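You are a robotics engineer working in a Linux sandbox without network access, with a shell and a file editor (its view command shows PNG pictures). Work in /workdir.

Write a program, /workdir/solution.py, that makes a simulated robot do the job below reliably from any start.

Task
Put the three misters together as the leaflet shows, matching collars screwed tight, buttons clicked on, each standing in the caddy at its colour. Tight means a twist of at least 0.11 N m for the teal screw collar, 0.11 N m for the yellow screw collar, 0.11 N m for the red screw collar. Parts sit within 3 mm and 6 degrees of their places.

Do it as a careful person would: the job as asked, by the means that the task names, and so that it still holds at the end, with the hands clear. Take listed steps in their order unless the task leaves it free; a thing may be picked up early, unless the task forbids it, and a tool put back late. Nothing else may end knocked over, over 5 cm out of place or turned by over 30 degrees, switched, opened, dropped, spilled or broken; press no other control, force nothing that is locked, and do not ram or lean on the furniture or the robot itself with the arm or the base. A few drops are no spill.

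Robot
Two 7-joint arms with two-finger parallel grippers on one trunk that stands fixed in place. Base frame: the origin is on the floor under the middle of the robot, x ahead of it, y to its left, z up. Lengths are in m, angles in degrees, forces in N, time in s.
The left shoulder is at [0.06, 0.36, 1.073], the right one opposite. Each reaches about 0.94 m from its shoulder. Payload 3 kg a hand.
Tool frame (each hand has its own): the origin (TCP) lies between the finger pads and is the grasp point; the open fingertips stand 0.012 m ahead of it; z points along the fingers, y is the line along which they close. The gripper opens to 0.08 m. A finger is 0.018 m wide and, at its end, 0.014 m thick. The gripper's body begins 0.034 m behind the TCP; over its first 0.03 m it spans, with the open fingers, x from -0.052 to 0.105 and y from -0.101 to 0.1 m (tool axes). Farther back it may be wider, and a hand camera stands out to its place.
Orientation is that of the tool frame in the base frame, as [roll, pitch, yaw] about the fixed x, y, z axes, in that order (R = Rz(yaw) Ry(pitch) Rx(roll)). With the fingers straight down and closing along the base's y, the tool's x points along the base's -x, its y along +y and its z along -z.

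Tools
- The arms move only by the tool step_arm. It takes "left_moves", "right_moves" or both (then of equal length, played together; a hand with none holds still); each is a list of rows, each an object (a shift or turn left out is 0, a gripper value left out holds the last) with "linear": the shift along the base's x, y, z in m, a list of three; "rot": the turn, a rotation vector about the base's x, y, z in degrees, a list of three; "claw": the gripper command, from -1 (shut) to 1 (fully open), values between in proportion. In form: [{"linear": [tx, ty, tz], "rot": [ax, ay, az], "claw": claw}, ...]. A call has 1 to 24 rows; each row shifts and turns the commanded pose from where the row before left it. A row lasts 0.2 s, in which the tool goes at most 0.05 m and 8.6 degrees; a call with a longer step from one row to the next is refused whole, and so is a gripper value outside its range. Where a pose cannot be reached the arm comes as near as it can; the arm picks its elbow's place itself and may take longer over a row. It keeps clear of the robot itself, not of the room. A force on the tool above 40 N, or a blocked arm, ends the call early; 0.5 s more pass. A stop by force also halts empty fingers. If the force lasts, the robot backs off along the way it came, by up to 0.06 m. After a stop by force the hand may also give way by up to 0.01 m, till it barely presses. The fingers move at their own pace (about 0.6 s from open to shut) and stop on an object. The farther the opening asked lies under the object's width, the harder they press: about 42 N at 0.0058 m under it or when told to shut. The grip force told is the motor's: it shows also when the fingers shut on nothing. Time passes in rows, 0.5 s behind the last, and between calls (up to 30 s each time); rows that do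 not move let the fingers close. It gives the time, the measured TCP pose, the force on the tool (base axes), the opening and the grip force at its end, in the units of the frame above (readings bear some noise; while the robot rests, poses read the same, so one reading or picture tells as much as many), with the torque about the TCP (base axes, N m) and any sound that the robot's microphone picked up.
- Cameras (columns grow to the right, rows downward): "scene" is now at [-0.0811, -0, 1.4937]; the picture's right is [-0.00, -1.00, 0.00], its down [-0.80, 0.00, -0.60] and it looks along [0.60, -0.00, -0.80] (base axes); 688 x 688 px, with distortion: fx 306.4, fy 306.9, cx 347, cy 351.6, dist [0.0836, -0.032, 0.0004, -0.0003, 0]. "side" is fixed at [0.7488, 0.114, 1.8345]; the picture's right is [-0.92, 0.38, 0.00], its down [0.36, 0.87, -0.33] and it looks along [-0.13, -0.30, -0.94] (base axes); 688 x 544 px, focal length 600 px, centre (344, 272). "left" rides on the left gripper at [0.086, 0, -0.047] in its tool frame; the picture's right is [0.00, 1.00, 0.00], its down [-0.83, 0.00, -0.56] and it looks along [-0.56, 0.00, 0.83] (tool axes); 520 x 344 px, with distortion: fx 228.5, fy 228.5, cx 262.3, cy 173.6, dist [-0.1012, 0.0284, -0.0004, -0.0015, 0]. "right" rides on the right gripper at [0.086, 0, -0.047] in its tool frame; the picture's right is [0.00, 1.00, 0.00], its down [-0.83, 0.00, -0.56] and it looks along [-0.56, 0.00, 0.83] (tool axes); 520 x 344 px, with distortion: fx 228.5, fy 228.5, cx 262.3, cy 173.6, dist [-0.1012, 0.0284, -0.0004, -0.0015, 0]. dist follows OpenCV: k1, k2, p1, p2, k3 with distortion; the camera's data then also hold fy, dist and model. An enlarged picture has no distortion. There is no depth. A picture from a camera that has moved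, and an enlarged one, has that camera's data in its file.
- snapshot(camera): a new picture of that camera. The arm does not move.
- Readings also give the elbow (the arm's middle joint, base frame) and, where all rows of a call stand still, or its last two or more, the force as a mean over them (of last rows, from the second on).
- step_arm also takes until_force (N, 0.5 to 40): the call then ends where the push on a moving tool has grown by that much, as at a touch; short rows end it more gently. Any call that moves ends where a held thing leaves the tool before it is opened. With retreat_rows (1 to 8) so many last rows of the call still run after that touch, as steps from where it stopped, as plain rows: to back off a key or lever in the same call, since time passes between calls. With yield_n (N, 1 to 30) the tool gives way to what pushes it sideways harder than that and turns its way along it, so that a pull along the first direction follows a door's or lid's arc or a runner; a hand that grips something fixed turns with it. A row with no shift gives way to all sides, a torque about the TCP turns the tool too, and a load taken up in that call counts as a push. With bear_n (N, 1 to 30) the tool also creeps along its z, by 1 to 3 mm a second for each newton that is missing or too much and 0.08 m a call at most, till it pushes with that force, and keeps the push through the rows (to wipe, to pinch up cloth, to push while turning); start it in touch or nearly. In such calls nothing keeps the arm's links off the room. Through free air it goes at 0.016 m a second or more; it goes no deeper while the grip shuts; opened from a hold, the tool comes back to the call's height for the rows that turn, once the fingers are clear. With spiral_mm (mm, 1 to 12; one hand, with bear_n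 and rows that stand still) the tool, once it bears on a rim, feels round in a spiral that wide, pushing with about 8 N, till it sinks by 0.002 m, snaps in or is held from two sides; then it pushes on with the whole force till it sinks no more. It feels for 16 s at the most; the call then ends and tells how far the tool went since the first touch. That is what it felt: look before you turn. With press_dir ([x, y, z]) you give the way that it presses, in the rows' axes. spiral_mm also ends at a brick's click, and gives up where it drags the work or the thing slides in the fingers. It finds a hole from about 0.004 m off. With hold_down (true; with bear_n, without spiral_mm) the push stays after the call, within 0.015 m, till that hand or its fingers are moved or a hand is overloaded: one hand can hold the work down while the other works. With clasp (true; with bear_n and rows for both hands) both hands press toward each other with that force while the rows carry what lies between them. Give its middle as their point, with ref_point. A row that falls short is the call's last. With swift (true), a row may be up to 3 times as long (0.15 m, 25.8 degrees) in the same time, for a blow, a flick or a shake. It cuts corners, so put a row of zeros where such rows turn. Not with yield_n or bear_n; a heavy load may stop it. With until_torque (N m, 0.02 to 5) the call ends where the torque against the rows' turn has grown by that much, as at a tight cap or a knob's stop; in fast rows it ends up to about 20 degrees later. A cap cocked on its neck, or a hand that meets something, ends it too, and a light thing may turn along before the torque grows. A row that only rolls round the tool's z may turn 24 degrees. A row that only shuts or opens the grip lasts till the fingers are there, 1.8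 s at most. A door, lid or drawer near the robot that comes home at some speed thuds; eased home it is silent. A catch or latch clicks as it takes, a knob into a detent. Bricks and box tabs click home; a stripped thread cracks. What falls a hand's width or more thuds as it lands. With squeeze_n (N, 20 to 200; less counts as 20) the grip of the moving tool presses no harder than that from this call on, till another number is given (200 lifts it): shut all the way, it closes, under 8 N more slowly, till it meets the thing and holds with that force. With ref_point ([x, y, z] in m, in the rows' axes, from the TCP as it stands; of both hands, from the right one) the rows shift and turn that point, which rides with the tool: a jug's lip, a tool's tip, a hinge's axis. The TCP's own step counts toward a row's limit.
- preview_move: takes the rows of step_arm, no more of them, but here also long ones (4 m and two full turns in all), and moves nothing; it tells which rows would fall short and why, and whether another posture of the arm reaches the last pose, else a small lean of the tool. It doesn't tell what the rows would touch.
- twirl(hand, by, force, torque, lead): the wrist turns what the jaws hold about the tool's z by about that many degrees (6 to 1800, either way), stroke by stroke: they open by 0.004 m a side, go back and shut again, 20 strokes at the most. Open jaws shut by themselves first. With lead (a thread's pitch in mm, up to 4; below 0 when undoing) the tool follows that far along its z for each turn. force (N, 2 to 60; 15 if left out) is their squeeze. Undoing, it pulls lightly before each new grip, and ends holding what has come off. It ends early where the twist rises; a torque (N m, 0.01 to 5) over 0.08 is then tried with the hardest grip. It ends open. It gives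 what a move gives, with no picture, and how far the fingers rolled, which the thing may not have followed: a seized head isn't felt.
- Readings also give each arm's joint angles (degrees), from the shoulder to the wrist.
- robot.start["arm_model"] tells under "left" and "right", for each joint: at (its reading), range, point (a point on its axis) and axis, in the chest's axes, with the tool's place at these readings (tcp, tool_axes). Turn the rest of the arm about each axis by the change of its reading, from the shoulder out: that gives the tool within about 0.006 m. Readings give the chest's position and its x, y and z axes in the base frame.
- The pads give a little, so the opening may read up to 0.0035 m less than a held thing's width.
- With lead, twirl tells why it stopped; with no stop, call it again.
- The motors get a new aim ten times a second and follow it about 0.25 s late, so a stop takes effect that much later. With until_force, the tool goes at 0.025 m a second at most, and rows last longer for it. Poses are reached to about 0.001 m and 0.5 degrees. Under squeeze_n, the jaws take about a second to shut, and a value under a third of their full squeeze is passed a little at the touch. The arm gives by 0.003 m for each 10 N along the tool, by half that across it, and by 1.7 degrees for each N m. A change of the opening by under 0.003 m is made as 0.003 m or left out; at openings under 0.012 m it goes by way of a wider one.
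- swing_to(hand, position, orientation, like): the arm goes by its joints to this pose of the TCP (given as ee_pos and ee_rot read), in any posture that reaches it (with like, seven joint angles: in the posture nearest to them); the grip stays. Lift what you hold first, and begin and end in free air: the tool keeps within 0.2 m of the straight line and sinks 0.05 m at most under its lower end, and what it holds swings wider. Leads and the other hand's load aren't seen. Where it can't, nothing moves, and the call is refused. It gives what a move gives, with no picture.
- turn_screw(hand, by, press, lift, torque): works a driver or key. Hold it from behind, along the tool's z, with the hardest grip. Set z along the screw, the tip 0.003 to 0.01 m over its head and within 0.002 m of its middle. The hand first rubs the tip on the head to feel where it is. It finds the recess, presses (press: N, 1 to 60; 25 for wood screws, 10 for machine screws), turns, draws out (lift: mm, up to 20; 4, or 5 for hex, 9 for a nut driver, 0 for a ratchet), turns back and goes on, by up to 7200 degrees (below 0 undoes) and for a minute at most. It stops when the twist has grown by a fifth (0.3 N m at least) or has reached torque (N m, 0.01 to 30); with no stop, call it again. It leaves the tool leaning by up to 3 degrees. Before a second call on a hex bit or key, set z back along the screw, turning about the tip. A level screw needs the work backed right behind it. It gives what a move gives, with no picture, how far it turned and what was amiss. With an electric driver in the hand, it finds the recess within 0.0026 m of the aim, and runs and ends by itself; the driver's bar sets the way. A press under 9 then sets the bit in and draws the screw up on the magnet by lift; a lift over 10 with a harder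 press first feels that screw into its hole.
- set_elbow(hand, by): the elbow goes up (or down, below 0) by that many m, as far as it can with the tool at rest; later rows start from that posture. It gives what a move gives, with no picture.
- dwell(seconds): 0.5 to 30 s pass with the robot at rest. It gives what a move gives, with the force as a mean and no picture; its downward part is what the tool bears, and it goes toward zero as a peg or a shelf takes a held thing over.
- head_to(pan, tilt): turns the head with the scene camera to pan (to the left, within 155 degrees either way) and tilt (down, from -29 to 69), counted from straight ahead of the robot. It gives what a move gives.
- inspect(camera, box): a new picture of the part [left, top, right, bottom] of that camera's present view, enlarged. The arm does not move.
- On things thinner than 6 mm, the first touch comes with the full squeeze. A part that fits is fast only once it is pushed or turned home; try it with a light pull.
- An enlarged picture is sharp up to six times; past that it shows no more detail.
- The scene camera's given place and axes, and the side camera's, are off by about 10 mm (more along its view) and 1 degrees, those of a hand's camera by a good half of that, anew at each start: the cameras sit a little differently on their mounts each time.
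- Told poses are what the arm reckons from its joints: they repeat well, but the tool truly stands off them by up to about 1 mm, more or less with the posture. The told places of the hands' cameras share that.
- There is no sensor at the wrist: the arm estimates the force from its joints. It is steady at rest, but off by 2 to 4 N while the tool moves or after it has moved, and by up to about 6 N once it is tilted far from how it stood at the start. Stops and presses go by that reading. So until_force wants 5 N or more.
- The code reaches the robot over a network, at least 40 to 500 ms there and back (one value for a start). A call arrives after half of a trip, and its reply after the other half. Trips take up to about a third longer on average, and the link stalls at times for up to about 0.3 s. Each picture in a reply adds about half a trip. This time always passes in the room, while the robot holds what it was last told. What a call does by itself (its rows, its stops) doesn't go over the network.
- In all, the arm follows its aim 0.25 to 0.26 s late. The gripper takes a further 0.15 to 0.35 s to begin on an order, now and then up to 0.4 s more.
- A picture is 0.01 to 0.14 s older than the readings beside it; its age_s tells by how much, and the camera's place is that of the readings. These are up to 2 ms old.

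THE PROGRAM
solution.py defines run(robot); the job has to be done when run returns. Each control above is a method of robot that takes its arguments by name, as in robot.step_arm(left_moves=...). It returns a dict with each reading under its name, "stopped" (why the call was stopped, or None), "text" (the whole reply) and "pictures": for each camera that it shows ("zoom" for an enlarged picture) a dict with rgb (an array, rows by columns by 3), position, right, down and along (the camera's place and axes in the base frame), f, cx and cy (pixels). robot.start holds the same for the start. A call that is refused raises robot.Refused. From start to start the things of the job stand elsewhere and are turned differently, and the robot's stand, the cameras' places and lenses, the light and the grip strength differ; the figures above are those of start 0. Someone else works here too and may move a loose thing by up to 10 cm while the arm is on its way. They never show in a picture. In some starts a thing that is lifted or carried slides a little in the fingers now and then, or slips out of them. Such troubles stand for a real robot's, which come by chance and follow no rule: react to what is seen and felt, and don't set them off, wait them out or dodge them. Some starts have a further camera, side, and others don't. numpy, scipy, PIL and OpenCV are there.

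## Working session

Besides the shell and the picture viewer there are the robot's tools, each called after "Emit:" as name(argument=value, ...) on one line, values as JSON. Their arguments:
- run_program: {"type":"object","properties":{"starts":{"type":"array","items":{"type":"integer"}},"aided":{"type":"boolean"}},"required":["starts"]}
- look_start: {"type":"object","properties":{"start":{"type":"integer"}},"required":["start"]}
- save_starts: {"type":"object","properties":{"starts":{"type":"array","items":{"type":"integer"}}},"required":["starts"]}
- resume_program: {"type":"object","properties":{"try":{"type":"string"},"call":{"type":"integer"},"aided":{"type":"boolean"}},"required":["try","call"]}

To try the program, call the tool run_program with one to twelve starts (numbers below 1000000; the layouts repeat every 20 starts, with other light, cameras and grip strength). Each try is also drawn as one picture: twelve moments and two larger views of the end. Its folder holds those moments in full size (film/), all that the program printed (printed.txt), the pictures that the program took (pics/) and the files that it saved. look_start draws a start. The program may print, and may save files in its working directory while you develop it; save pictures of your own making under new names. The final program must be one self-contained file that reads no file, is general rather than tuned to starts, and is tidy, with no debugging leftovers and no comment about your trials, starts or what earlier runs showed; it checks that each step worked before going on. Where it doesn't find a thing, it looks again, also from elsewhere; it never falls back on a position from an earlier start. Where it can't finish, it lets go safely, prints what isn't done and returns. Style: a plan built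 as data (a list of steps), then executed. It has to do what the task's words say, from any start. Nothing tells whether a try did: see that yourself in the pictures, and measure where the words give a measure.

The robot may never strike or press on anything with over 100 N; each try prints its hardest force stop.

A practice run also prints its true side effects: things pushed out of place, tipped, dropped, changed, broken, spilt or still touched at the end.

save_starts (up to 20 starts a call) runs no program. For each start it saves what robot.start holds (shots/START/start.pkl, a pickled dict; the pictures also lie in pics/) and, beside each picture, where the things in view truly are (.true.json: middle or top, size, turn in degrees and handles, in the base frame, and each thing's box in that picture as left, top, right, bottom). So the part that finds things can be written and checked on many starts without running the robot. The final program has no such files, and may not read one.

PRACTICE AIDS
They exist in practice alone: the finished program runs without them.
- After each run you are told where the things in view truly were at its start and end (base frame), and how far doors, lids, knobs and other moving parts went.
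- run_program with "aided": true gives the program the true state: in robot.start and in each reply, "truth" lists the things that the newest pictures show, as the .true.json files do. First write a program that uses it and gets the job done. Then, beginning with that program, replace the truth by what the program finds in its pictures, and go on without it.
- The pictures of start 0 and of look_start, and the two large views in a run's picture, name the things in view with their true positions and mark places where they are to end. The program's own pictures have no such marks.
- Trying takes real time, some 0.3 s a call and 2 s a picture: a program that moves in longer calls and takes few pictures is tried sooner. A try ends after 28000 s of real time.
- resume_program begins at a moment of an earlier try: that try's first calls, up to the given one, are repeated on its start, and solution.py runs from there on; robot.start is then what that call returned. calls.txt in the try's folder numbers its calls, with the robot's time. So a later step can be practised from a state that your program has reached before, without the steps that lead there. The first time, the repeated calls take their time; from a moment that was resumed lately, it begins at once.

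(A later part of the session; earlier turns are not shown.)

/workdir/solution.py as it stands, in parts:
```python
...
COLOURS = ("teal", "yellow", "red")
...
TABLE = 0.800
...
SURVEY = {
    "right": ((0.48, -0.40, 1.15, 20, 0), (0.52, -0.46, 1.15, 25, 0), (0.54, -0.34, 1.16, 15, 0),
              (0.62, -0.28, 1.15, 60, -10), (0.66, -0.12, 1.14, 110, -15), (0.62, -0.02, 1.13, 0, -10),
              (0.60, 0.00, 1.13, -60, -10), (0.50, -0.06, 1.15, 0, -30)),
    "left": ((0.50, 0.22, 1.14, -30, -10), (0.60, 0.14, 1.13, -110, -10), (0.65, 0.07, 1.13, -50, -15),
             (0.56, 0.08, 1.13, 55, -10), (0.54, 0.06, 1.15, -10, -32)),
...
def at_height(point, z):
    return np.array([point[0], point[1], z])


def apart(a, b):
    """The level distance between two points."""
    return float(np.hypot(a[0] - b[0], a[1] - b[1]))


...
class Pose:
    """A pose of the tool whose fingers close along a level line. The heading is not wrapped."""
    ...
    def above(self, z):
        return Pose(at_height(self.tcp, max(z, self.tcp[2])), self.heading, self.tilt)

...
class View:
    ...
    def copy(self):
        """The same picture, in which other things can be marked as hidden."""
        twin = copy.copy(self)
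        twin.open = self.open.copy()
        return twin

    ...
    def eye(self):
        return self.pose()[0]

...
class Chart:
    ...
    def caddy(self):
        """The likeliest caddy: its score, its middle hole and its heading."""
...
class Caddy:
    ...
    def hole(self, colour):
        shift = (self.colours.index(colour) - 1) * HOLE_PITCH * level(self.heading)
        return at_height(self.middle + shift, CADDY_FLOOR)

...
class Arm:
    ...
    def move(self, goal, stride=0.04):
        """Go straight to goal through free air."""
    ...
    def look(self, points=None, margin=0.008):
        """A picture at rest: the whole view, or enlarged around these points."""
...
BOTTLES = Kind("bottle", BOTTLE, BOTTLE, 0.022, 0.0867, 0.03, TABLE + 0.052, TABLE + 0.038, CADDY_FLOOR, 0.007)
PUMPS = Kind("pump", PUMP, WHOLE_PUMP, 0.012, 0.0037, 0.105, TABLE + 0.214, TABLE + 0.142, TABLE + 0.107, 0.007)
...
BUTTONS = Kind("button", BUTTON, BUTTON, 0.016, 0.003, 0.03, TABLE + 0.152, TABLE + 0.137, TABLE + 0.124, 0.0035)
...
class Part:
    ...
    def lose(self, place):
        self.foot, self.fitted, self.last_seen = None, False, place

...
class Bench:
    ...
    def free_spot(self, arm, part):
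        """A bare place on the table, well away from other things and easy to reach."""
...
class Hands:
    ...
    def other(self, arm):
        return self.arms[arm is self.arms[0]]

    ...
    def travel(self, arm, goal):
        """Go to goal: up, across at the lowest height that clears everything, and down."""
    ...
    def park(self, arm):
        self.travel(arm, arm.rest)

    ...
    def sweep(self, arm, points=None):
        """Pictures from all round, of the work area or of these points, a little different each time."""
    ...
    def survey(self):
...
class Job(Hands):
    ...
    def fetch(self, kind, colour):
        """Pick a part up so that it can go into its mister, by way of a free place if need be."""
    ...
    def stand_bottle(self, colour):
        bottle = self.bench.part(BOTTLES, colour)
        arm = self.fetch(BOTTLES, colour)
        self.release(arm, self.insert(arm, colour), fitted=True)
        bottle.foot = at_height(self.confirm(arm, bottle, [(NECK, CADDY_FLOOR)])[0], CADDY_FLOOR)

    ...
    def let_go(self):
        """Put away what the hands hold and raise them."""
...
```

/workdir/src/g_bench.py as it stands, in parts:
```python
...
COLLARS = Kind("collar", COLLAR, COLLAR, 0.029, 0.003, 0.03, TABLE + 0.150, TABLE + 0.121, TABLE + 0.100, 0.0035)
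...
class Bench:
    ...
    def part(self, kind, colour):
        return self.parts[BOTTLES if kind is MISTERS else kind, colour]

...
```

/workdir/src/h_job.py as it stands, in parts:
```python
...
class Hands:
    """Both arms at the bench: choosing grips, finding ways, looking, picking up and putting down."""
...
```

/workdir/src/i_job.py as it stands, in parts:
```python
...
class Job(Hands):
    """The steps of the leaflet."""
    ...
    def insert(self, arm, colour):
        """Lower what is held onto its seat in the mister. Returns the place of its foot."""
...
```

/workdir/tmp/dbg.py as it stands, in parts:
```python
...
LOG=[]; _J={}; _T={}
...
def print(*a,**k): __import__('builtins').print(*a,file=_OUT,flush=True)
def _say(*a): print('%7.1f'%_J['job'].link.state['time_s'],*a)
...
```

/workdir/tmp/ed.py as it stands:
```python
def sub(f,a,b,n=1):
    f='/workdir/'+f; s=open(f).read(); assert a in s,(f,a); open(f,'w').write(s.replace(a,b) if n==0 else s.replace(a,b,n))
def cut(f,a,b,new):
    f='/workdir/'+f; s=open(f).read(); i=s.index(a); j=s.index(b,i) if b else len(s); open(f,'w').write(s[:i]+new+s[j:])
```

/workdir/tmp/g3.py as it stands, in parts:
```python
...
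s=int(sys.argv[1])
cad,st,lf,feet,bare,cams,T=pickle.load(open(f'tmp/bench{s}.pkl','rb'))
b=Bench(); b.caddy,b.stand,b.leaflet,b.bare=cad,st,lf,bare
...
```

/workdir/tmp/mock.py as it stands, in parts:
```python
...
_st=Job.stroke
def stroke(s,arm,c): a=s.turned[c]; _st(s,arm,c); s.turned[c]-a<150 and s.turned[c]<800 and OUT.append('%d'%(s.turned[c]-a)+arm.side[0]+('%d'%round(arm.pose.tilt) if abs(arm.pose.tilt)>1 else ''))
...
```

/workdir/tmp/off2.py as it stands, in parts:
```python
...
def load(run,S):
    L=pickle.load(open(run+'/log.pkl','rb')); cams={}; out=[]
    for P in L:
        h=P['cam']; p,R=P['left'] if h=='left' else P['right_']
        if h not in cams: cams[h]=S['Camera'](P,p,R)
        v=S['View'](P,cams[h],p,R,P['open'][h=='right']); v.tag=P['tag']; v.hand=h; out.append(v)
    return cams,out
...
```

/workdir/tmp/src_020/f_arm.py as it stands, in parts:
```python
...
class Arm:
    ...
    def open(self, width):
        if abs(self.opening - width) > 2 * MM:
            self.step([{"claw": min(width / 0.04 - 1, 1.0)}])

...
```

```bash
cd /workdir && cat tmp/mock.py tmp/off2.py tmp/g3.py tmp/sl.py; ls runs | tail -30; ls shots
```

```text
import sys; sys.path.insert(0,'tmp')
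from off2 import *
import warnings; warnings.simplefilter('ignore')
exec(source())
C=pickle.load(open('tmp/calib.pkl','rb'))
class Mock:
    class Refused(Exception): pass
    def __init__(s):
        s.p={'left':np.array([.514,.21,1.13]),'right':np.array([.478,-.267,1.08])}; s.R={h:attitude(0) for h in s.p}; s.o={h:.08 for h in s.p}; s.t=0; s.start=s.read()
    def read(s):
        d={'time_s':s.t,'heard':'snap'}
        for h in s.p: d.update({h+'_ee_pos':s.p[h].copy(),h+'_ee_rot':Rotation.from_matrix(s.R[h]).as_euler('xyz',degrees=True),h+'_opening':s.o[h]})
        return d
    def step_arm(s,left_moves=(),right_moves=(),**k):
        for h,rows in (('left',left_moves),('right',right_moves)):
            for r in rows:
                s.p[h]=s.p[h]+r.get('linear',0); s.R[h]=turn(r.get('rot',(0,0,0)))@s.R[h]; s.t+=.2
                if 'claw' in r: s.o[h]=(r['claw']+1)*.04; s.t+=1
        s.t+=.8
        return s.read()
def setup(s):
    f=f'tmp/bench{s}.pkl'
    if not os.path.exists(f):
        cams,V,T=survey(s,globals())
        for h,cm in cams.items(): cm.correction,cm.white=C[s][0][h]
        b=Bench(); b.find_caddy(V); calibrate([v for v in V if v.hand=='right'],b.caddy,.004)
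        for h,cm in cams.items(): cm.correction,cm.white=C[s][0][h]
        b.find_tall_things([v for v in V if v.hand=='right']); t=T.get('mister leaflet',[None])[0] or ({'centre':[1.086,-.385,0],'yaw':-46} if s==8 else {'centre':[.866,-.485,0],'yaw':-45} if s==12 else None)
        if t: b.leaflet=(at_height(t['centre'],TABLE)-.0985*level(t['yaw']+90),t['yaw'])
        b.read(V)
        for cm in cams.values(): cm.picture=None
        pickle.dump((b.caddy,b.stand,b.leaflet,{k:p.foot for k,p in b.parts.items()},b.bare,cams,T),open(f,'wb'))
    return pickle.load(open(f,'rb'))
def nop(*a,**k): pass
PLAN=[p for p in PLAN if p.colour or p.action is Job.make_room]
Hands.survey=Hands.sight=Hands.inspect_hold=Job.twist=nop
Job.sight_hole=lambda s,arm,c:s.bench.caddy.hole(c)
Job.sight_mister=lambda s,arm,c,shapes,rise=0:[at_height(s.bench.axis(c),z) for _,z in shapes]
def _shut(s,w): s.link.robot.o[s.side]=w; s.link.state=s.link.robot.read()
Arm.shut=_shut
_lower=Hands.lower
def lower(s,arm,h,stops): _lower(s,arm,h,stops); arm.step([{'linear':[0,0,.005]}]); return True
Hands.lower=lower
_ch=Hands.choose; OUT=[]
def choose(s,part,tilts,on):
    r=_ch(s,part,tilts,on); LAST[:]=['%s%s:%.1f%s'%(part.kind.name[:2],'!'*(len(tilts)>7),r[0],r[1] and r[1].side[0]+str(r[2].tilt))]; return r
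LAST=[]; _pk=Hands.pick
def pick(s,*a):
    if '!' in LAST[0] or float(LAST[0].split(':')[1].split('.')[0].replace('infNone','99'))>4: OUT.append(LAST[0])
    _pk(s,*a)
Hands.pick=pick
Hands.choose=choose
_st=Job.stroke
def stroke(s,arm,c): a=s.turned[c]; _st(s,arm,c); s.turned[c]-a<150 and s.turned[c]<800 and OUT.append('%d'%(s.turned[c]-a)+arm.side[0]+('%d'%round(arm.pose.tilt) if abs(arm.pose.tilt)>1 else ''))
Job.stroke=stroke
_init=Job.__init__
for s in [int(a) for a in sys.argv[1:]] or range(20):
    cad,st,lf,feet,bare,cams,T=setup(s); errs=[]
    for (k,c),f in feet.items():
        e=min(apart(t['centre'],f) for n,ts in T.items() if k in n and (k in('pump','button') or c in n) for t in ts) if f is not None else 9
        if e>.006: errs.append((k,c,round(e,3)))
    def init(j,robot):
        _init(j,robot); b=j.bench; b.caddy,b.stand,b.leaflet,b.bare=cad,st,lf,bare
        for k,f in feet.items(): b.parts[k].foot=f
        for a in j.arms: a.camera=cams[a.side]
    Job.__init__=init; OUT.clear(); t0=time.time(); m=Mock()
    print('==',s,errs)
    run(m); print('  ',' '.join(OUT),'| %.0fs cpu, %.0fs robot'%(time.time()-t0,m.t),flush=True)
import pickle,glob,sys,os,numpy as np,cv2,time
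np.set_printoptions(precision=2,suppress=True,linewidth=200)
def source(parts=None):
    return ''.join(open(f).read() for f in sorted(glob.glob('/workdir/src/*.py')) if parts is None or os.path.basename(f)[0] in parts)
def load(run,S):
    L=pickle.load(open(run+'/log.pkl','rb')); cams={}; out=[]
    for P in L:
        h=P['cam']; p,R=P['left'] if h=='left' else P['right_']
        if h not in cams: cams[h]=S['Camera'](P,p,R)
        v=S['View'](P,cams[h],p,R,P['open'][h=='right']); v.tag=P['tag']; v.hand=h; out.append(v)
    return cams,out
def survey(s,S):
    d=glob.glob(f'/workdir/runs/01[67]_start{s}')[0]
    T={}
    for t in pickle.load(open(d+'/truth.pkl','rb')): T.setdefault(t['name'],[]).append(t)
    return *load(d,S),T
import sys; sys.path.insert(0,'tmp')
from off2 import *
import warnings; warnings.simplefilter('ignore')
exec(source())
s=int(sys.argv[1])
cad,st,lf,feet,bare,cams,T=pickle.load(open(f'tmp/bench{s}.pkl','rb'))
b=Bench(); b.caddy,b.stand,b.leaflet,b.bare=cad,st,lf,bare
for k,f in feet.items(): b.parts[k].foot=f
im=np.full((700,700,3),255,np.uint8); g=np.stack(np.meshgrid(1.1-np.arange(700)*.001,.15-np.arange(700)*.001,indexing='ij'),-1)
for bl in sorted(b.blocks(),key=lambda b:b.top): im[bl.beside(g)<=0]=(np.clip(230-(bl.top-.8)*1500,0,255),)*3
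for k,f in feet.items(): cv2.putText(im,k[0][:2]+k[1][0],(int((.15-f[1])*1000)+12,int((1.1-f[0])*1000)),0,.4,(0,0,255))
cv2.imwrite('tmp/a.png',im)

import pickle,sys,cv2,numpy as np,glob
# usage: sl.py RUN_start idx,idx,... | tag  [cols] [scale]
L=pickle.load(open(glob.glob('/workdir/runs/'+sys.argv[1])[0]+'/log.pkl','rb')); sel=sys.argv[2].split(','); cols=int(sys.argv[3]) if len(sys.argv)>3 else 3
sc=float(sys.argv[4]) if len(sys.argv)>4 else 1
ims=[]
for i,P in enumerate(L):
    if str(i) in sel or P['tag'] in sel:
        im=cv2.imdecode(P['jpg'],1)[...,::-1].copy()
        if 'mask' in P: m=cv2.imdecode(P['mask'],0); im[(cv2.morphologyEx(m,cv2.MORPH_GRADIENT,np.ones((2,2)))>0)]=(255,128,0)
        im=cv2.resize(im,(int(520*sc),int(346*sc)),interpolation=cv2.INTER_AREA); k=np.array(im.shape[1::-1])/np.array(cv2.imdecode(P['jpg'],0).shape[::-1])
        for n,f in enumerate(P['fits']):
            for p in f['px']: cv2.circle(im,tuple(int(a) for a in (p+.5)*k),1 if sc>.8 else 0,[(255,0,255),(0,255,0)][n%2],-1)
        im=im[::-1,::-1].copy(); cv2.putText(im,'%d %s '%(i,P['tag'][:12])+' '.join('%.2f'%f['share'] for f in P['fits']),(4,14),0,.45,(0,0,255)); ims.append(im)
while len(ims)%cols: ims.append(ims[0]*0)
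cv2.imwrite('/workdir/tmp/a.png',np.vstack([np.hstack(ims[i:i+cols]) for i in range(0,len(ims),cols)]))
017_start13
017_start14
017_start15
017_start16
017_start17
017_start18
017_start19
018_start1
018_start12
018_start18
018_start8
019_start0
019_start1
019_start2
020_start20
020_start21
020_start23
020_start24
020_start26
020_start28
020_start31
020_start33
020_start34
020_start35
020_start36
020_start39
021_start24
022_start24
023_start24
024_start24
0
1
10
11
12
13
14
15
16
17
18
19
2
3
4
5
6
7
8
9
```

```bash
cd /workdir && diff tmp/src_020/i_job.py src/i_job.py | head -300
```

```text
61c61
<         if kind is not PUMPS:
---
>         if kind not in (PUMPS, MISTERS):
69c69
<         view = self.view_of(arm, caddy.points, arm.hold.parts)
---
>         view = self.view_of(arm, caddy.points, [arm.hold.part])
81c81
<         view = self.view_of(arm, points, self.bench.mister(colour) + (arm.hold.parts if arm.hold else []), 0.006)
---
>         view = self.view_of(arm, points, [arm.hold.part] if arm.hold else [], 0.006)
119c119
<         raise Trouble(f"{hold.parts[0]} does not go home: {why}")
---
>         raise Trouble(f"{hold.part} does not go home: {why}")
121,123c121,123
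<     def confirm(self, arm, colour, shapes, parts):
<         """See, from other sides if need be, that these parts are in place; else they are lost."""
<         axis = self.bench.axis(colour)
---
>     def confirm(self, arm, part, shapes):
>         """See, from other sides if need be, that a part is in its place; else it is lost."""
>         colour, axis = part.colour, part.foot
131,132c131,132
<         self.bench.lose(parts)
<         raise Trouble(f"{parts[0]} is not in its place")
---
>         part.lose(axis)
>         raise Trouble(f"{part} is not in its place")
138c138
<         bottle.foot = at_height(self.confirm(arm, colour, [(NECK, CADDY_FLOOR)], [bottle])[0], CADDY_FLOOR)
---
>         bottle.foot = at_height(self.confirm(arm, bottle, [(NECK, CADDY_FLOOR)])[0], CADDY_FLOOR)
146c146
<             neck, foot = self.confirm(arm, colour, [(NECK, CADDY_FLOOR), (PUMP, PUMPS.seat)], [pump])
---
>             neck, foot = self.confirm(arm, pump, [(NECK, CADDY_FLOOR), (PUMP, PUMPS.seat)])
157c157
<         angle = min(angle, max(THREAD_TURN - self.turned[colour], 30))
---
>         angle = min(angle, max(THREAD_TURN - self.turned[colour], 60))
162a163
>         self.release(arm, self.foot_in(arm), fitted=True)
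164a166,167
>         if self.bench.part(COLLARS, colour).fitted:
>             return
166,167c169,170
<         foot = self.insert(arm, colour)
<         self.turned[colour] = 0.0
---
>         collar = arm.hold.part
>         collar.foot, collar.fitted = self.insert(arm, colour), True
169d171
<         self.release(arm, at_height(foot, self.foot_in(arm)[2]), fitted=True)
187c189
<         self.close_on(arm, COLLARS, [collar], COLLARS.grip(foot, heading, tilt))
---
>         self.close_on(arm, collar, COLLARS.grip(foot, heading, tilt))
191,206c193,199
<         for _ in range(16):
<             if self.turned[colour] > THREAD_TURN - 20:
<                 break
<             arm = self.take_collar(colour)
<             self.stroke(arm, colour)
<             self.release(arm, at_height(self.bench.part(COLLARS, colour).foot, self.foot_in(arm)[2]))
< 
<     def twist_reading(self, arm, angle):
<         """Turn the hand that has the collar; the twist between the two hands as they then tell it."""
<         helper = self.other(arm)
<         rows = {f"{arm.side}_moves": [{"rot": [0, 0, angle / 2 - 0.3]}, {"rot": [0, 0, angle / 2 + 0.3]}],
<                 f"{helper.side}_moves": [{"linear": [0, 0, 0.3 * MM]}, {"linear": [0, 0, -0.3 * MM]}]}
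<         stopped = self.link.call("step_arm", **rows).get("stopped")
<         if stopped:
<             raise Trouble(f"the twist was stopped: {stopped}")
<         return (arm.reading("ft_torque")[2] - helper.reading("ft_torque")[2]) / 2
---
>         """Turn a collar stroke by stroke till it has run down its thread."""
>         collar = self.bench.part(COLLARS, colour)
>         for _ in range(20):
>             self.stroke(self.take_collar(colour), colour)
>             if self.turned[colour] > THREAD_TURN - 20 and collar.foot[2] < COLLAR_HOME + 2 * MM:
>                 return self.bench.join(colour)
>         raise Trouble(f"{collar} does not run down its thread")
209,220c202,223
<         """With the bottle in the other hand, turn the collar till it is tight."""
<         start = arm.pose
<         for _ in range(8):
<             slack = np.mean([self.twist_reading(arm, angle) for angle in (2.0, -2.0) * 5])
<             twists = []
<             while start.heading - arm.pose.heading < 80:
<                 twists.append(self.twist_reading(arm, -2.0) - slack)
<                 if any(len(twists) >= count and np.mean(twists[-count:]) > least for count, least in TIGHT):
<                     return
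<             arm.open(COLLARS.opening)
<             arm.settle(Pose(arm.tcp, start.heading, start.tilt))
<             arm.shut(COLLARS.width)
---
>         """Turn the collar against the bottle in the other hand till it is tight.
> 
>         The torque readings drift while the arms move but are steady at rest, so the twist
>         is measured as the change in them when the other hand lets go of the bottle.
>         """
>         def reading():
>             return (arm.reading("ft_torque")[2] - helper.reading("ft_torque")[2]) / 2
> 
>         helper, start, proofs = self.other(arm), arm.pose, 0
>         for _ in range(60):
>             helper.shut(2 * BOTTLE.radius)
>             if start.heading - arm.pose.heading > 75:
>                 arm.open(COLLARS.opening)
>                 arm.settle(Pose(arm.tcp, start.heading, start.tilt))
>                 arm.shut(COLLARS.width)
>             if arm.step([{"rot": [0, 0, -5]}]).get("stopped") or not arm.grips(COLLARS.width):
>                 raise Trouble("the collar could not be twisted")
>             held = reading()
>             helper.open(2 * BOTTLE.radius + 0.008)
>             proofs += held - reading() > TIGHT
>             if proofs == 2:
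>                 return
223,225c226,227
<     def tighten(self, colour):
<         """Lift the mister by its collar, twist it tight in both hands and stand it back."""
<         arm = self.take_collar(colour)
---
>     def twist_in_both_hands(self, arm):
>         """Hold the mister up, bring the other hand to its bottle, twist, and take that hand away."""
227,230d228
<         bottle = self.bench.part(BOTTLES, colour)
<         drop = hold.parts[0].foot[2] - bottle.foot[2]
<         hold = arm.hold = Hold(MISTERS, self.bench.mister(colour), hold.offset - drop * UP, hold.tilt)
<         self.lift(arm, MISTERS.over)
237c235
<         way = [Pose(np.array([0.55, 0.35 * helper.sign, 1.15]), heading, 30.0),
---
>         way = [helper.rest, Pose(np.array([0.55, 0.35 * helper.sign, 1.15]), heading, 30.0),
240,241c238
<         for pose in way:
<             helper.move(pose)
---
>         passed = []
242a240,242
>             for pose in way:
>                 helper.move(pose)
>                 passed.append(pose)
244d243
<             helper.shut(2 * BOTTLE.radius)
248c247
<             for pose in (*way[::-1], helper.rest):
---
>             for pose in passed[::-1]:
250,251c249,256
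<         self.release(arm, self.insert(arm, colour))
<         self.confirm(arm, colour, [(CAPPED, COLLAR_HOME)], hold.parts)
---
> 
>     def tighten(self, colour):
>         """Lift the mister by its collar, twist it tight and stand it back."""
>         body = self.bench.part(MISTERS, colour)
>         arm = self.fetch(MISTERS, colour)
>         self.twist_in_both_hands(arm)
>         self.release(arm, self.insert(arm, colour), fitted=True)
>         body.foot = at_height(self.confirm(arm, body, [(CAPPED, COLLAR_HOME)])[0], CADDY_FLOOR)
266c271
<         self.confirm(arm, colour, [(BUTTON, BUTTONS.seat - MM)], [button])
---
>         self.confirm(arm, button, [(BUTTON, BUTTONS.seat - MM)])
269,278c274,279
<         """Free a hand: a pump goes back to where it was, a mister into its hole, the rest onto the table."""
<         hold = arm.hold
<         part = hold.parts[0]
<         if not arm.grips(hold.kind.width):
<             self.bench.lose(hold.parts)
<             arm.hold = None
<         elif hold.kind is MISTERS:
<             self.release(arm, self.insert(arm, part.colour))
<         elif part.fitted and apart(self.foot_in(arm), part.foot) < 0.005 and hold.kind is COLLARS:
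<             self.release(arm, part.foot)
---
>         """Free a hand: a mister goes into its hole, a pump back to where it was, the rest onto the table."""
>         part = arm.hold.part
>         if part.fitted:
>             self.release(arm, part.foot, fitted=True)
>         elif part.kind is MISTERS:
>             self.release(arm, self.insert(arm, part.colour), fitted=True)
280c281
<             self.put_down(arm, part.foot if hold.kind is PUMPS else self.bench.free_spot(arm, part))
---
>             self.put_down(arm, part.foot if part.kind is PUMPS else self.bench.free_spot(arm, part))
287c288
<                     if arm.hold:
---
>                     if arm.hold and arm.grips(arm.hold.kind.width):
292,300c293,294
<                 if arm.tcp[2] < TABLE + 0.16:
<                     arm.move(arm.pose.above(TABLE + 0.16), 0.02)
< 
<     def set_free(self, arm):
<         """As a last resort, sink till what is held rests on something, and open."""
<         hold, arm.hold = arm.hold, None
<         self.bench.lose(hold.parts)
<         arm.touch(TABLE + 0.015)
<         arm.open(min(arm.opening + 0.012, 0.08))
---
>                 arm.open(min(arm.opening + 0.008, 0.08))
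>                 arm.move(arm.pose.above(TABLE + 0.16), 0.02)
```

```bash
cd /workdir && python - <<'E'
import sys; sys.path.insert(0,'tmp')
from ed import *
sub('tmp/mock.py',"{k:p.foot for k,p in b.parts.items()},b.bare,cams,T)","{(k[0].name,k[1]):p.foot for k,p in b.parts.items()},(b.bare,b.elbow_room),cams,T)")
sub('tmp/mock.py',"b.caddy,b.stand,b.leaflet,b.bare=cad,st,lf,bare\n        for k,f in feet.items(): b.parts[k].foot=f","b.caddy,b.stand,b.leaflet,(b.bare,b.elbow_room)=cad,st,lf,bare\n        for k,p in b.parts.items(): p.foot=feet[k[0].name,k[1]]")
sub('tmp/mock.py',"Hands.survey=Hands.sight=Hands.inspect_hold=Job.twist=nop","Hands.survey=Hands.sight=Job.twist=nop; Hands.inspect_hold=staticmethod(nop)")
sub('tmp/mock.py',"def stroke(s,arm,c): a=s.turned[c]; _st(s,arm,c);","def stroke(s,arm,c): a=s.turned[c]; _st(s,arm,c); s.bench.part(COLLARS,c).foot[2]=COLLARS.seat-.005*min(s.turned[c]/700,1);")
sub('tmp/g3.py',"b.caddy,b.stand,b.leaflet,b.bare=cad,st,lf,bare\nfor k,f in feet.items(): b.parts[k].foot=f","b.caddy,b.stand,b.leaflet,(b.bare,b.elbow_room)=cad,st,lf,bare\nfor k,p in b.parts.items(): p.foot=feet[k[0].name,k[1]]")
E
rm tmp/bench*.pkl; (python tmp/mock.py 0 1 2 3 4 5 6 7 8 9 > tmp/mock_0.txt 2>&1 &) ; timeout 560 python tmp/mock.py 10 11 12 13 14 15 16 17 18 19 > tmp/mock_10.txt 2>&1; cat tmp/mock_0.txt tmp/mock_10.txt
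```

```text
== 0 []
All three misters are put together and stand in the caddy.
    | 36s cpu, 615s robot
== 1 []
All three misters are put together and stand in the caddy.
   co:6.4r20 | 39s cpu, 654s robot
== 2 []
All three misters are put together and stand in the caddy.
    | 29s cpu, 564s robot
== 3 []
All three misters are put together and stand in the caddy.
   bu!:0.2l0 bu!:8.4r25 | 34s cpu, 625s robot
== 4 []
All three misters are put together and stand in the caddy.
   co!:11.5r-45 | 40s cpu, 650s robot
== 5 []
All three misters are put together and stand in the caddy.
    | 42s cpu, 603s robot
== 6 []
All three misters are put together and stand in the caddy.
   co:11.6r20 | 38s cpu, 600s robot
== 7 []
All three misters are put together and stand in the caddy.
    | 35s cpu, 599s robot
== 8 []
All three misters are put together and stand in the caddy.
   co!:9.9r-45 149r14 co:5.2r14 79r14 79r14 79r14 79r14 79r14 79r14 79r14 79r14 80r14 80r14 | 40s cpu, 745s robot
== 9 []
All three misters are put together and stand in the caddy.
    | 32s cpu, 561s robot
== 10 []
All three misters are put together and stand in the caddy.
    | 34s cpu, 586s robot
== 11 []
All three misters are put together and stand in the caddy.
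    | 34s cpu, 629s robot
== 12 []
All three misters are put together and stand in the caddy.
    | 30s cpu, 585s robot
== 13 []
All three misters are put together and stand in the caddy.
    | 33s cpu, 604s robot
== 14 []
All three misters are put together and stand in the caddy.
   co!:8.2r-30 | 56s cpu, 660s robot
== 15 []
All three misters are put together and stand in the caddy.
   co:11.2r20 | 38s cpu, 600s robot
== 16 []
All three misters are put together and stand in the caddy.
   co!:11.7r25 | 35s cpu, 593s robot
== 17 []
All three misters are put together and stand in the caddy.
    | 35s cpu, 593s robot
== 18 []
All three misters are put together and stand in the caddy.
    | 34s cpu, 609s robot
== 19 []
All three misters are put together and stand in the caddy.
   co:5.9r20 co!:10.0r-40 | 36s cpu, 653s robot
```

```bash
cd /workdir && python - <<'E'
import pickle
L=pickle.load(open('runs/020_start24/log.pkl','rb'))
print([(i,P['tag'],P['hold'] and P['hold'][0]) for i,P in enumerate(L) if P['hold'] and P['tag']=='inspect_hold'])
print(L[30]['truth'][:4])
E
python tmp/sl.py 020_start24 0,3,5,12,14,32,36,60,62 3 1
```

```text
[(20, 'inspect_hold', 'bottle'), (24, 'inspect_hold', 'bottle'), (28, 'inspect_hold', 'bottle'), (32, 'inspect_hold', 'pump'), (36, 'inspect_hold', 'pump'), (40, 'inspect_hold', 'pump'), (57, 'inspect_hold', 'collar'), (62, 'inspect_hold', 'mister'), (63, 'inspect_hold', 'mister'), (67, 'inspect_hold', 'collar'), (72, 'inspect_hold', 'mister'), (73, 'inspect_hold', 'mister'), (75, 'inspect_hold', 'mister'), (79, 'inspect_hold', 'collar'), (81, 'inspect_hold', 'collar'), (86, 'inspect_hold', 'mister'), (87, 'inspect_hold', 'mister'), (91, 'inspect_hold', 'button'), (95, 'inspect_hold', 'button'), (99, 'inspect_hold', 'button')]
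[{'name': 'wooden caddy', 'centre': [0.654, 0.12, 0.816], 'size': [0.196, 0.076, 0.032], 'yaw': -36.0, 'tilt': 0, 'foot_top_z': [0.8, 0.832]}, {'name': 'teal mister bottle', 'centre': [0.606, 0.166, 0.857], 'size': [0.04, 0.04, 0.099], 'yaw': -33.0, 'tilt': 0, 'foot_top_z': [0.808, 0.907]}, {'name': 'spray pump', 'centre': [0.491, 0.173, 0.867], 'size': [0.021, 0.021, 0.114], 'yaw': -45.0, 'tilt': 0, 'foot_top_z': [0.81, 0.924]}, {'name': 'yellow mister bottle', 'centre': [0.658, 0.128, 0.857], 'size': [0.04, 0.04, 0.099], 'yaw': 139.0, 'tilt': 0, 'foot_top_z': [0.808, 0.907]}]
```

View /workdir/tmp/a.png

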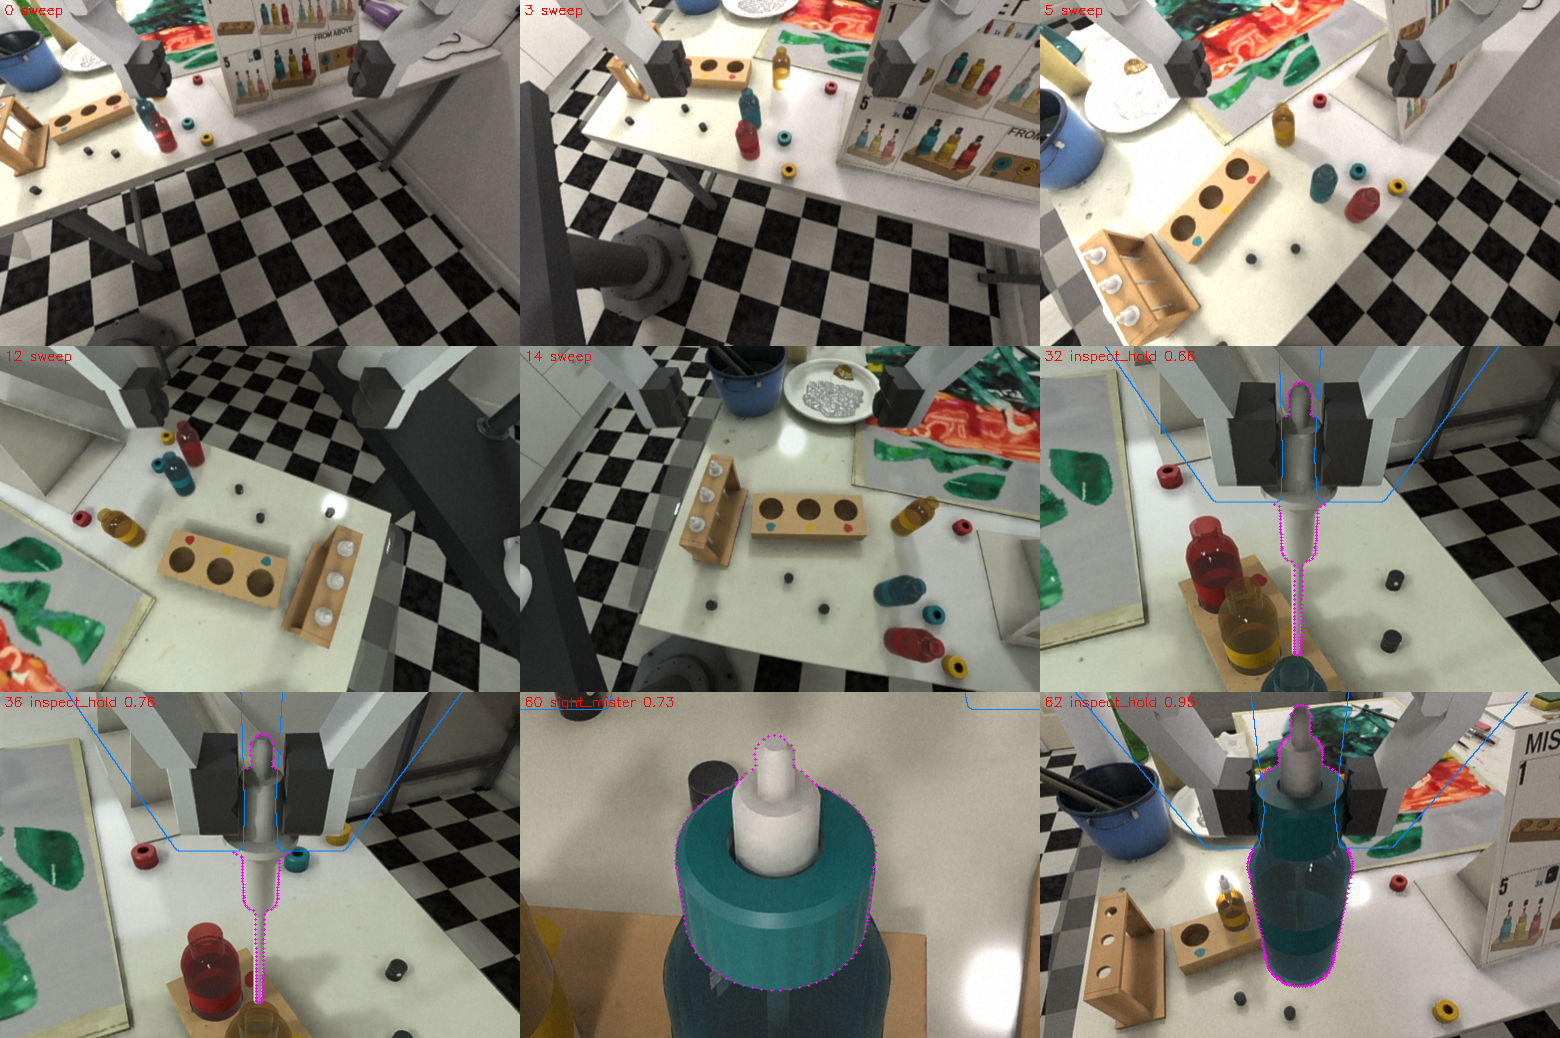

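```bash
cd /workdir && cat > tmp/exp_drop.py <<'E'


def _drop(job,kind,colour,rng,tilt=0):
    b=job.bench; part=b.part(kind,colour); start=part.foot.copy()
    arm=job.fetch(kind,colour); hold=arm.hold
    k=rng.uniform(.25,1.0); goal=(1-k)*start+k*b.caddy.hole(colour)
    if rng.random()<.4: goal=b.free_spot(arm,part)
    z=max(kind.over,TABLE+.11 if kind is BOTTLES and rng.random()<.6 else 0)
    pose=hold.pose(at_height(goal,z),arm.pose.heading)
    try: job.travel(arm,Pose(pose.tcp,pose.heading,pose.tilt+tilt))
    except Trouble as t: _say(t)
    arm.open(kind.opening); arm.hold=None; part.lose(arm.tcp)
    arm.move(arm.pose.above(TABLE+.25))
    return part
def run(robot):
    job=Job(robot); rng=np.random.default_rng(int(abs(robot.start['left_ee_pos'][0])*1e6)); b=job.bench
    try:
        job.survey(); C=list(rng.permutation(COLOURS)); lost=[]
        job.stand_bottle(C[0])
        for kind,c,tilt in ((BUTTONS,C[0],0),(COLLARS,C[0],0),(COLLARS,C[1],-40),(BUTTONS,C[1],-40),(PUMPS,C[0],0),(PUMPS,C[1],0),(BOTTLES,C[1],0),(BOTTLES,C[2],rng.choice([0,-25]))):
            try: lost.append(_drop(job,kind,str(c),rng,tilt))
            except Trouble as t: _say(t); job.let_go()
        n=len(LOG)
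        for arm in job.arms: job.sweep(arm)
        T={}
        for P in LOG[n:]:
            for t in P['truth'] or []: T[t['name'],tuple(np.round(t['centre'],2))]=t
        T=list(T.values()); zooms={}
        odd=[t for t in T if any(w in t['name'] for w in('bottle','pump','collar','button')) and min([apart(t['centre'],p.foot) for p in b.known if p.kind.name in t['name']]+[9])>.004]
        for t in odd: _say(t)
        for arm in job.arms:
            job.park(job.other(arm))
            for *tcp,heading,tilt in SURVEY[arm.side][2 if arm.side=='right' else 0:]:
                job.travel(arm,Pose(np.array(tcp),heading,tilt))
                for i,t in enumerate(odd):
                    if (t['centre'][1]>0.03)==(arm.side=='left'):
                        r=max(t['size'])/2; zooms.setdefault(i,[]).append(len(LOG)); arm.look(np.array(t['centre'])+r*np.vstack([np.eye(3),-np.eye(3)]),.02)
        _pk.dump(dict(first=n,T=T,odd=odd,zooms=zooms,caddy=(b.caddy.numbers,b.caddy.colours),stand=b.stand,leaflet=b.leaflet,parts={(k[0].name,k[1]):(p.foot,p.fitted,p.last_seen) for k,p in b.parts.items()}),open('drops.pkl','wb'))
    except Exception: print(_tb.format_exc())
    finally: _pk.dump(LOG,open('log.pkl','wb')); _say('end')
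E
cat src/*.py tmp/dbg.py tmp/exp_drop.py > solution.py; python -c "import solution"
```

```text
(no output)
```

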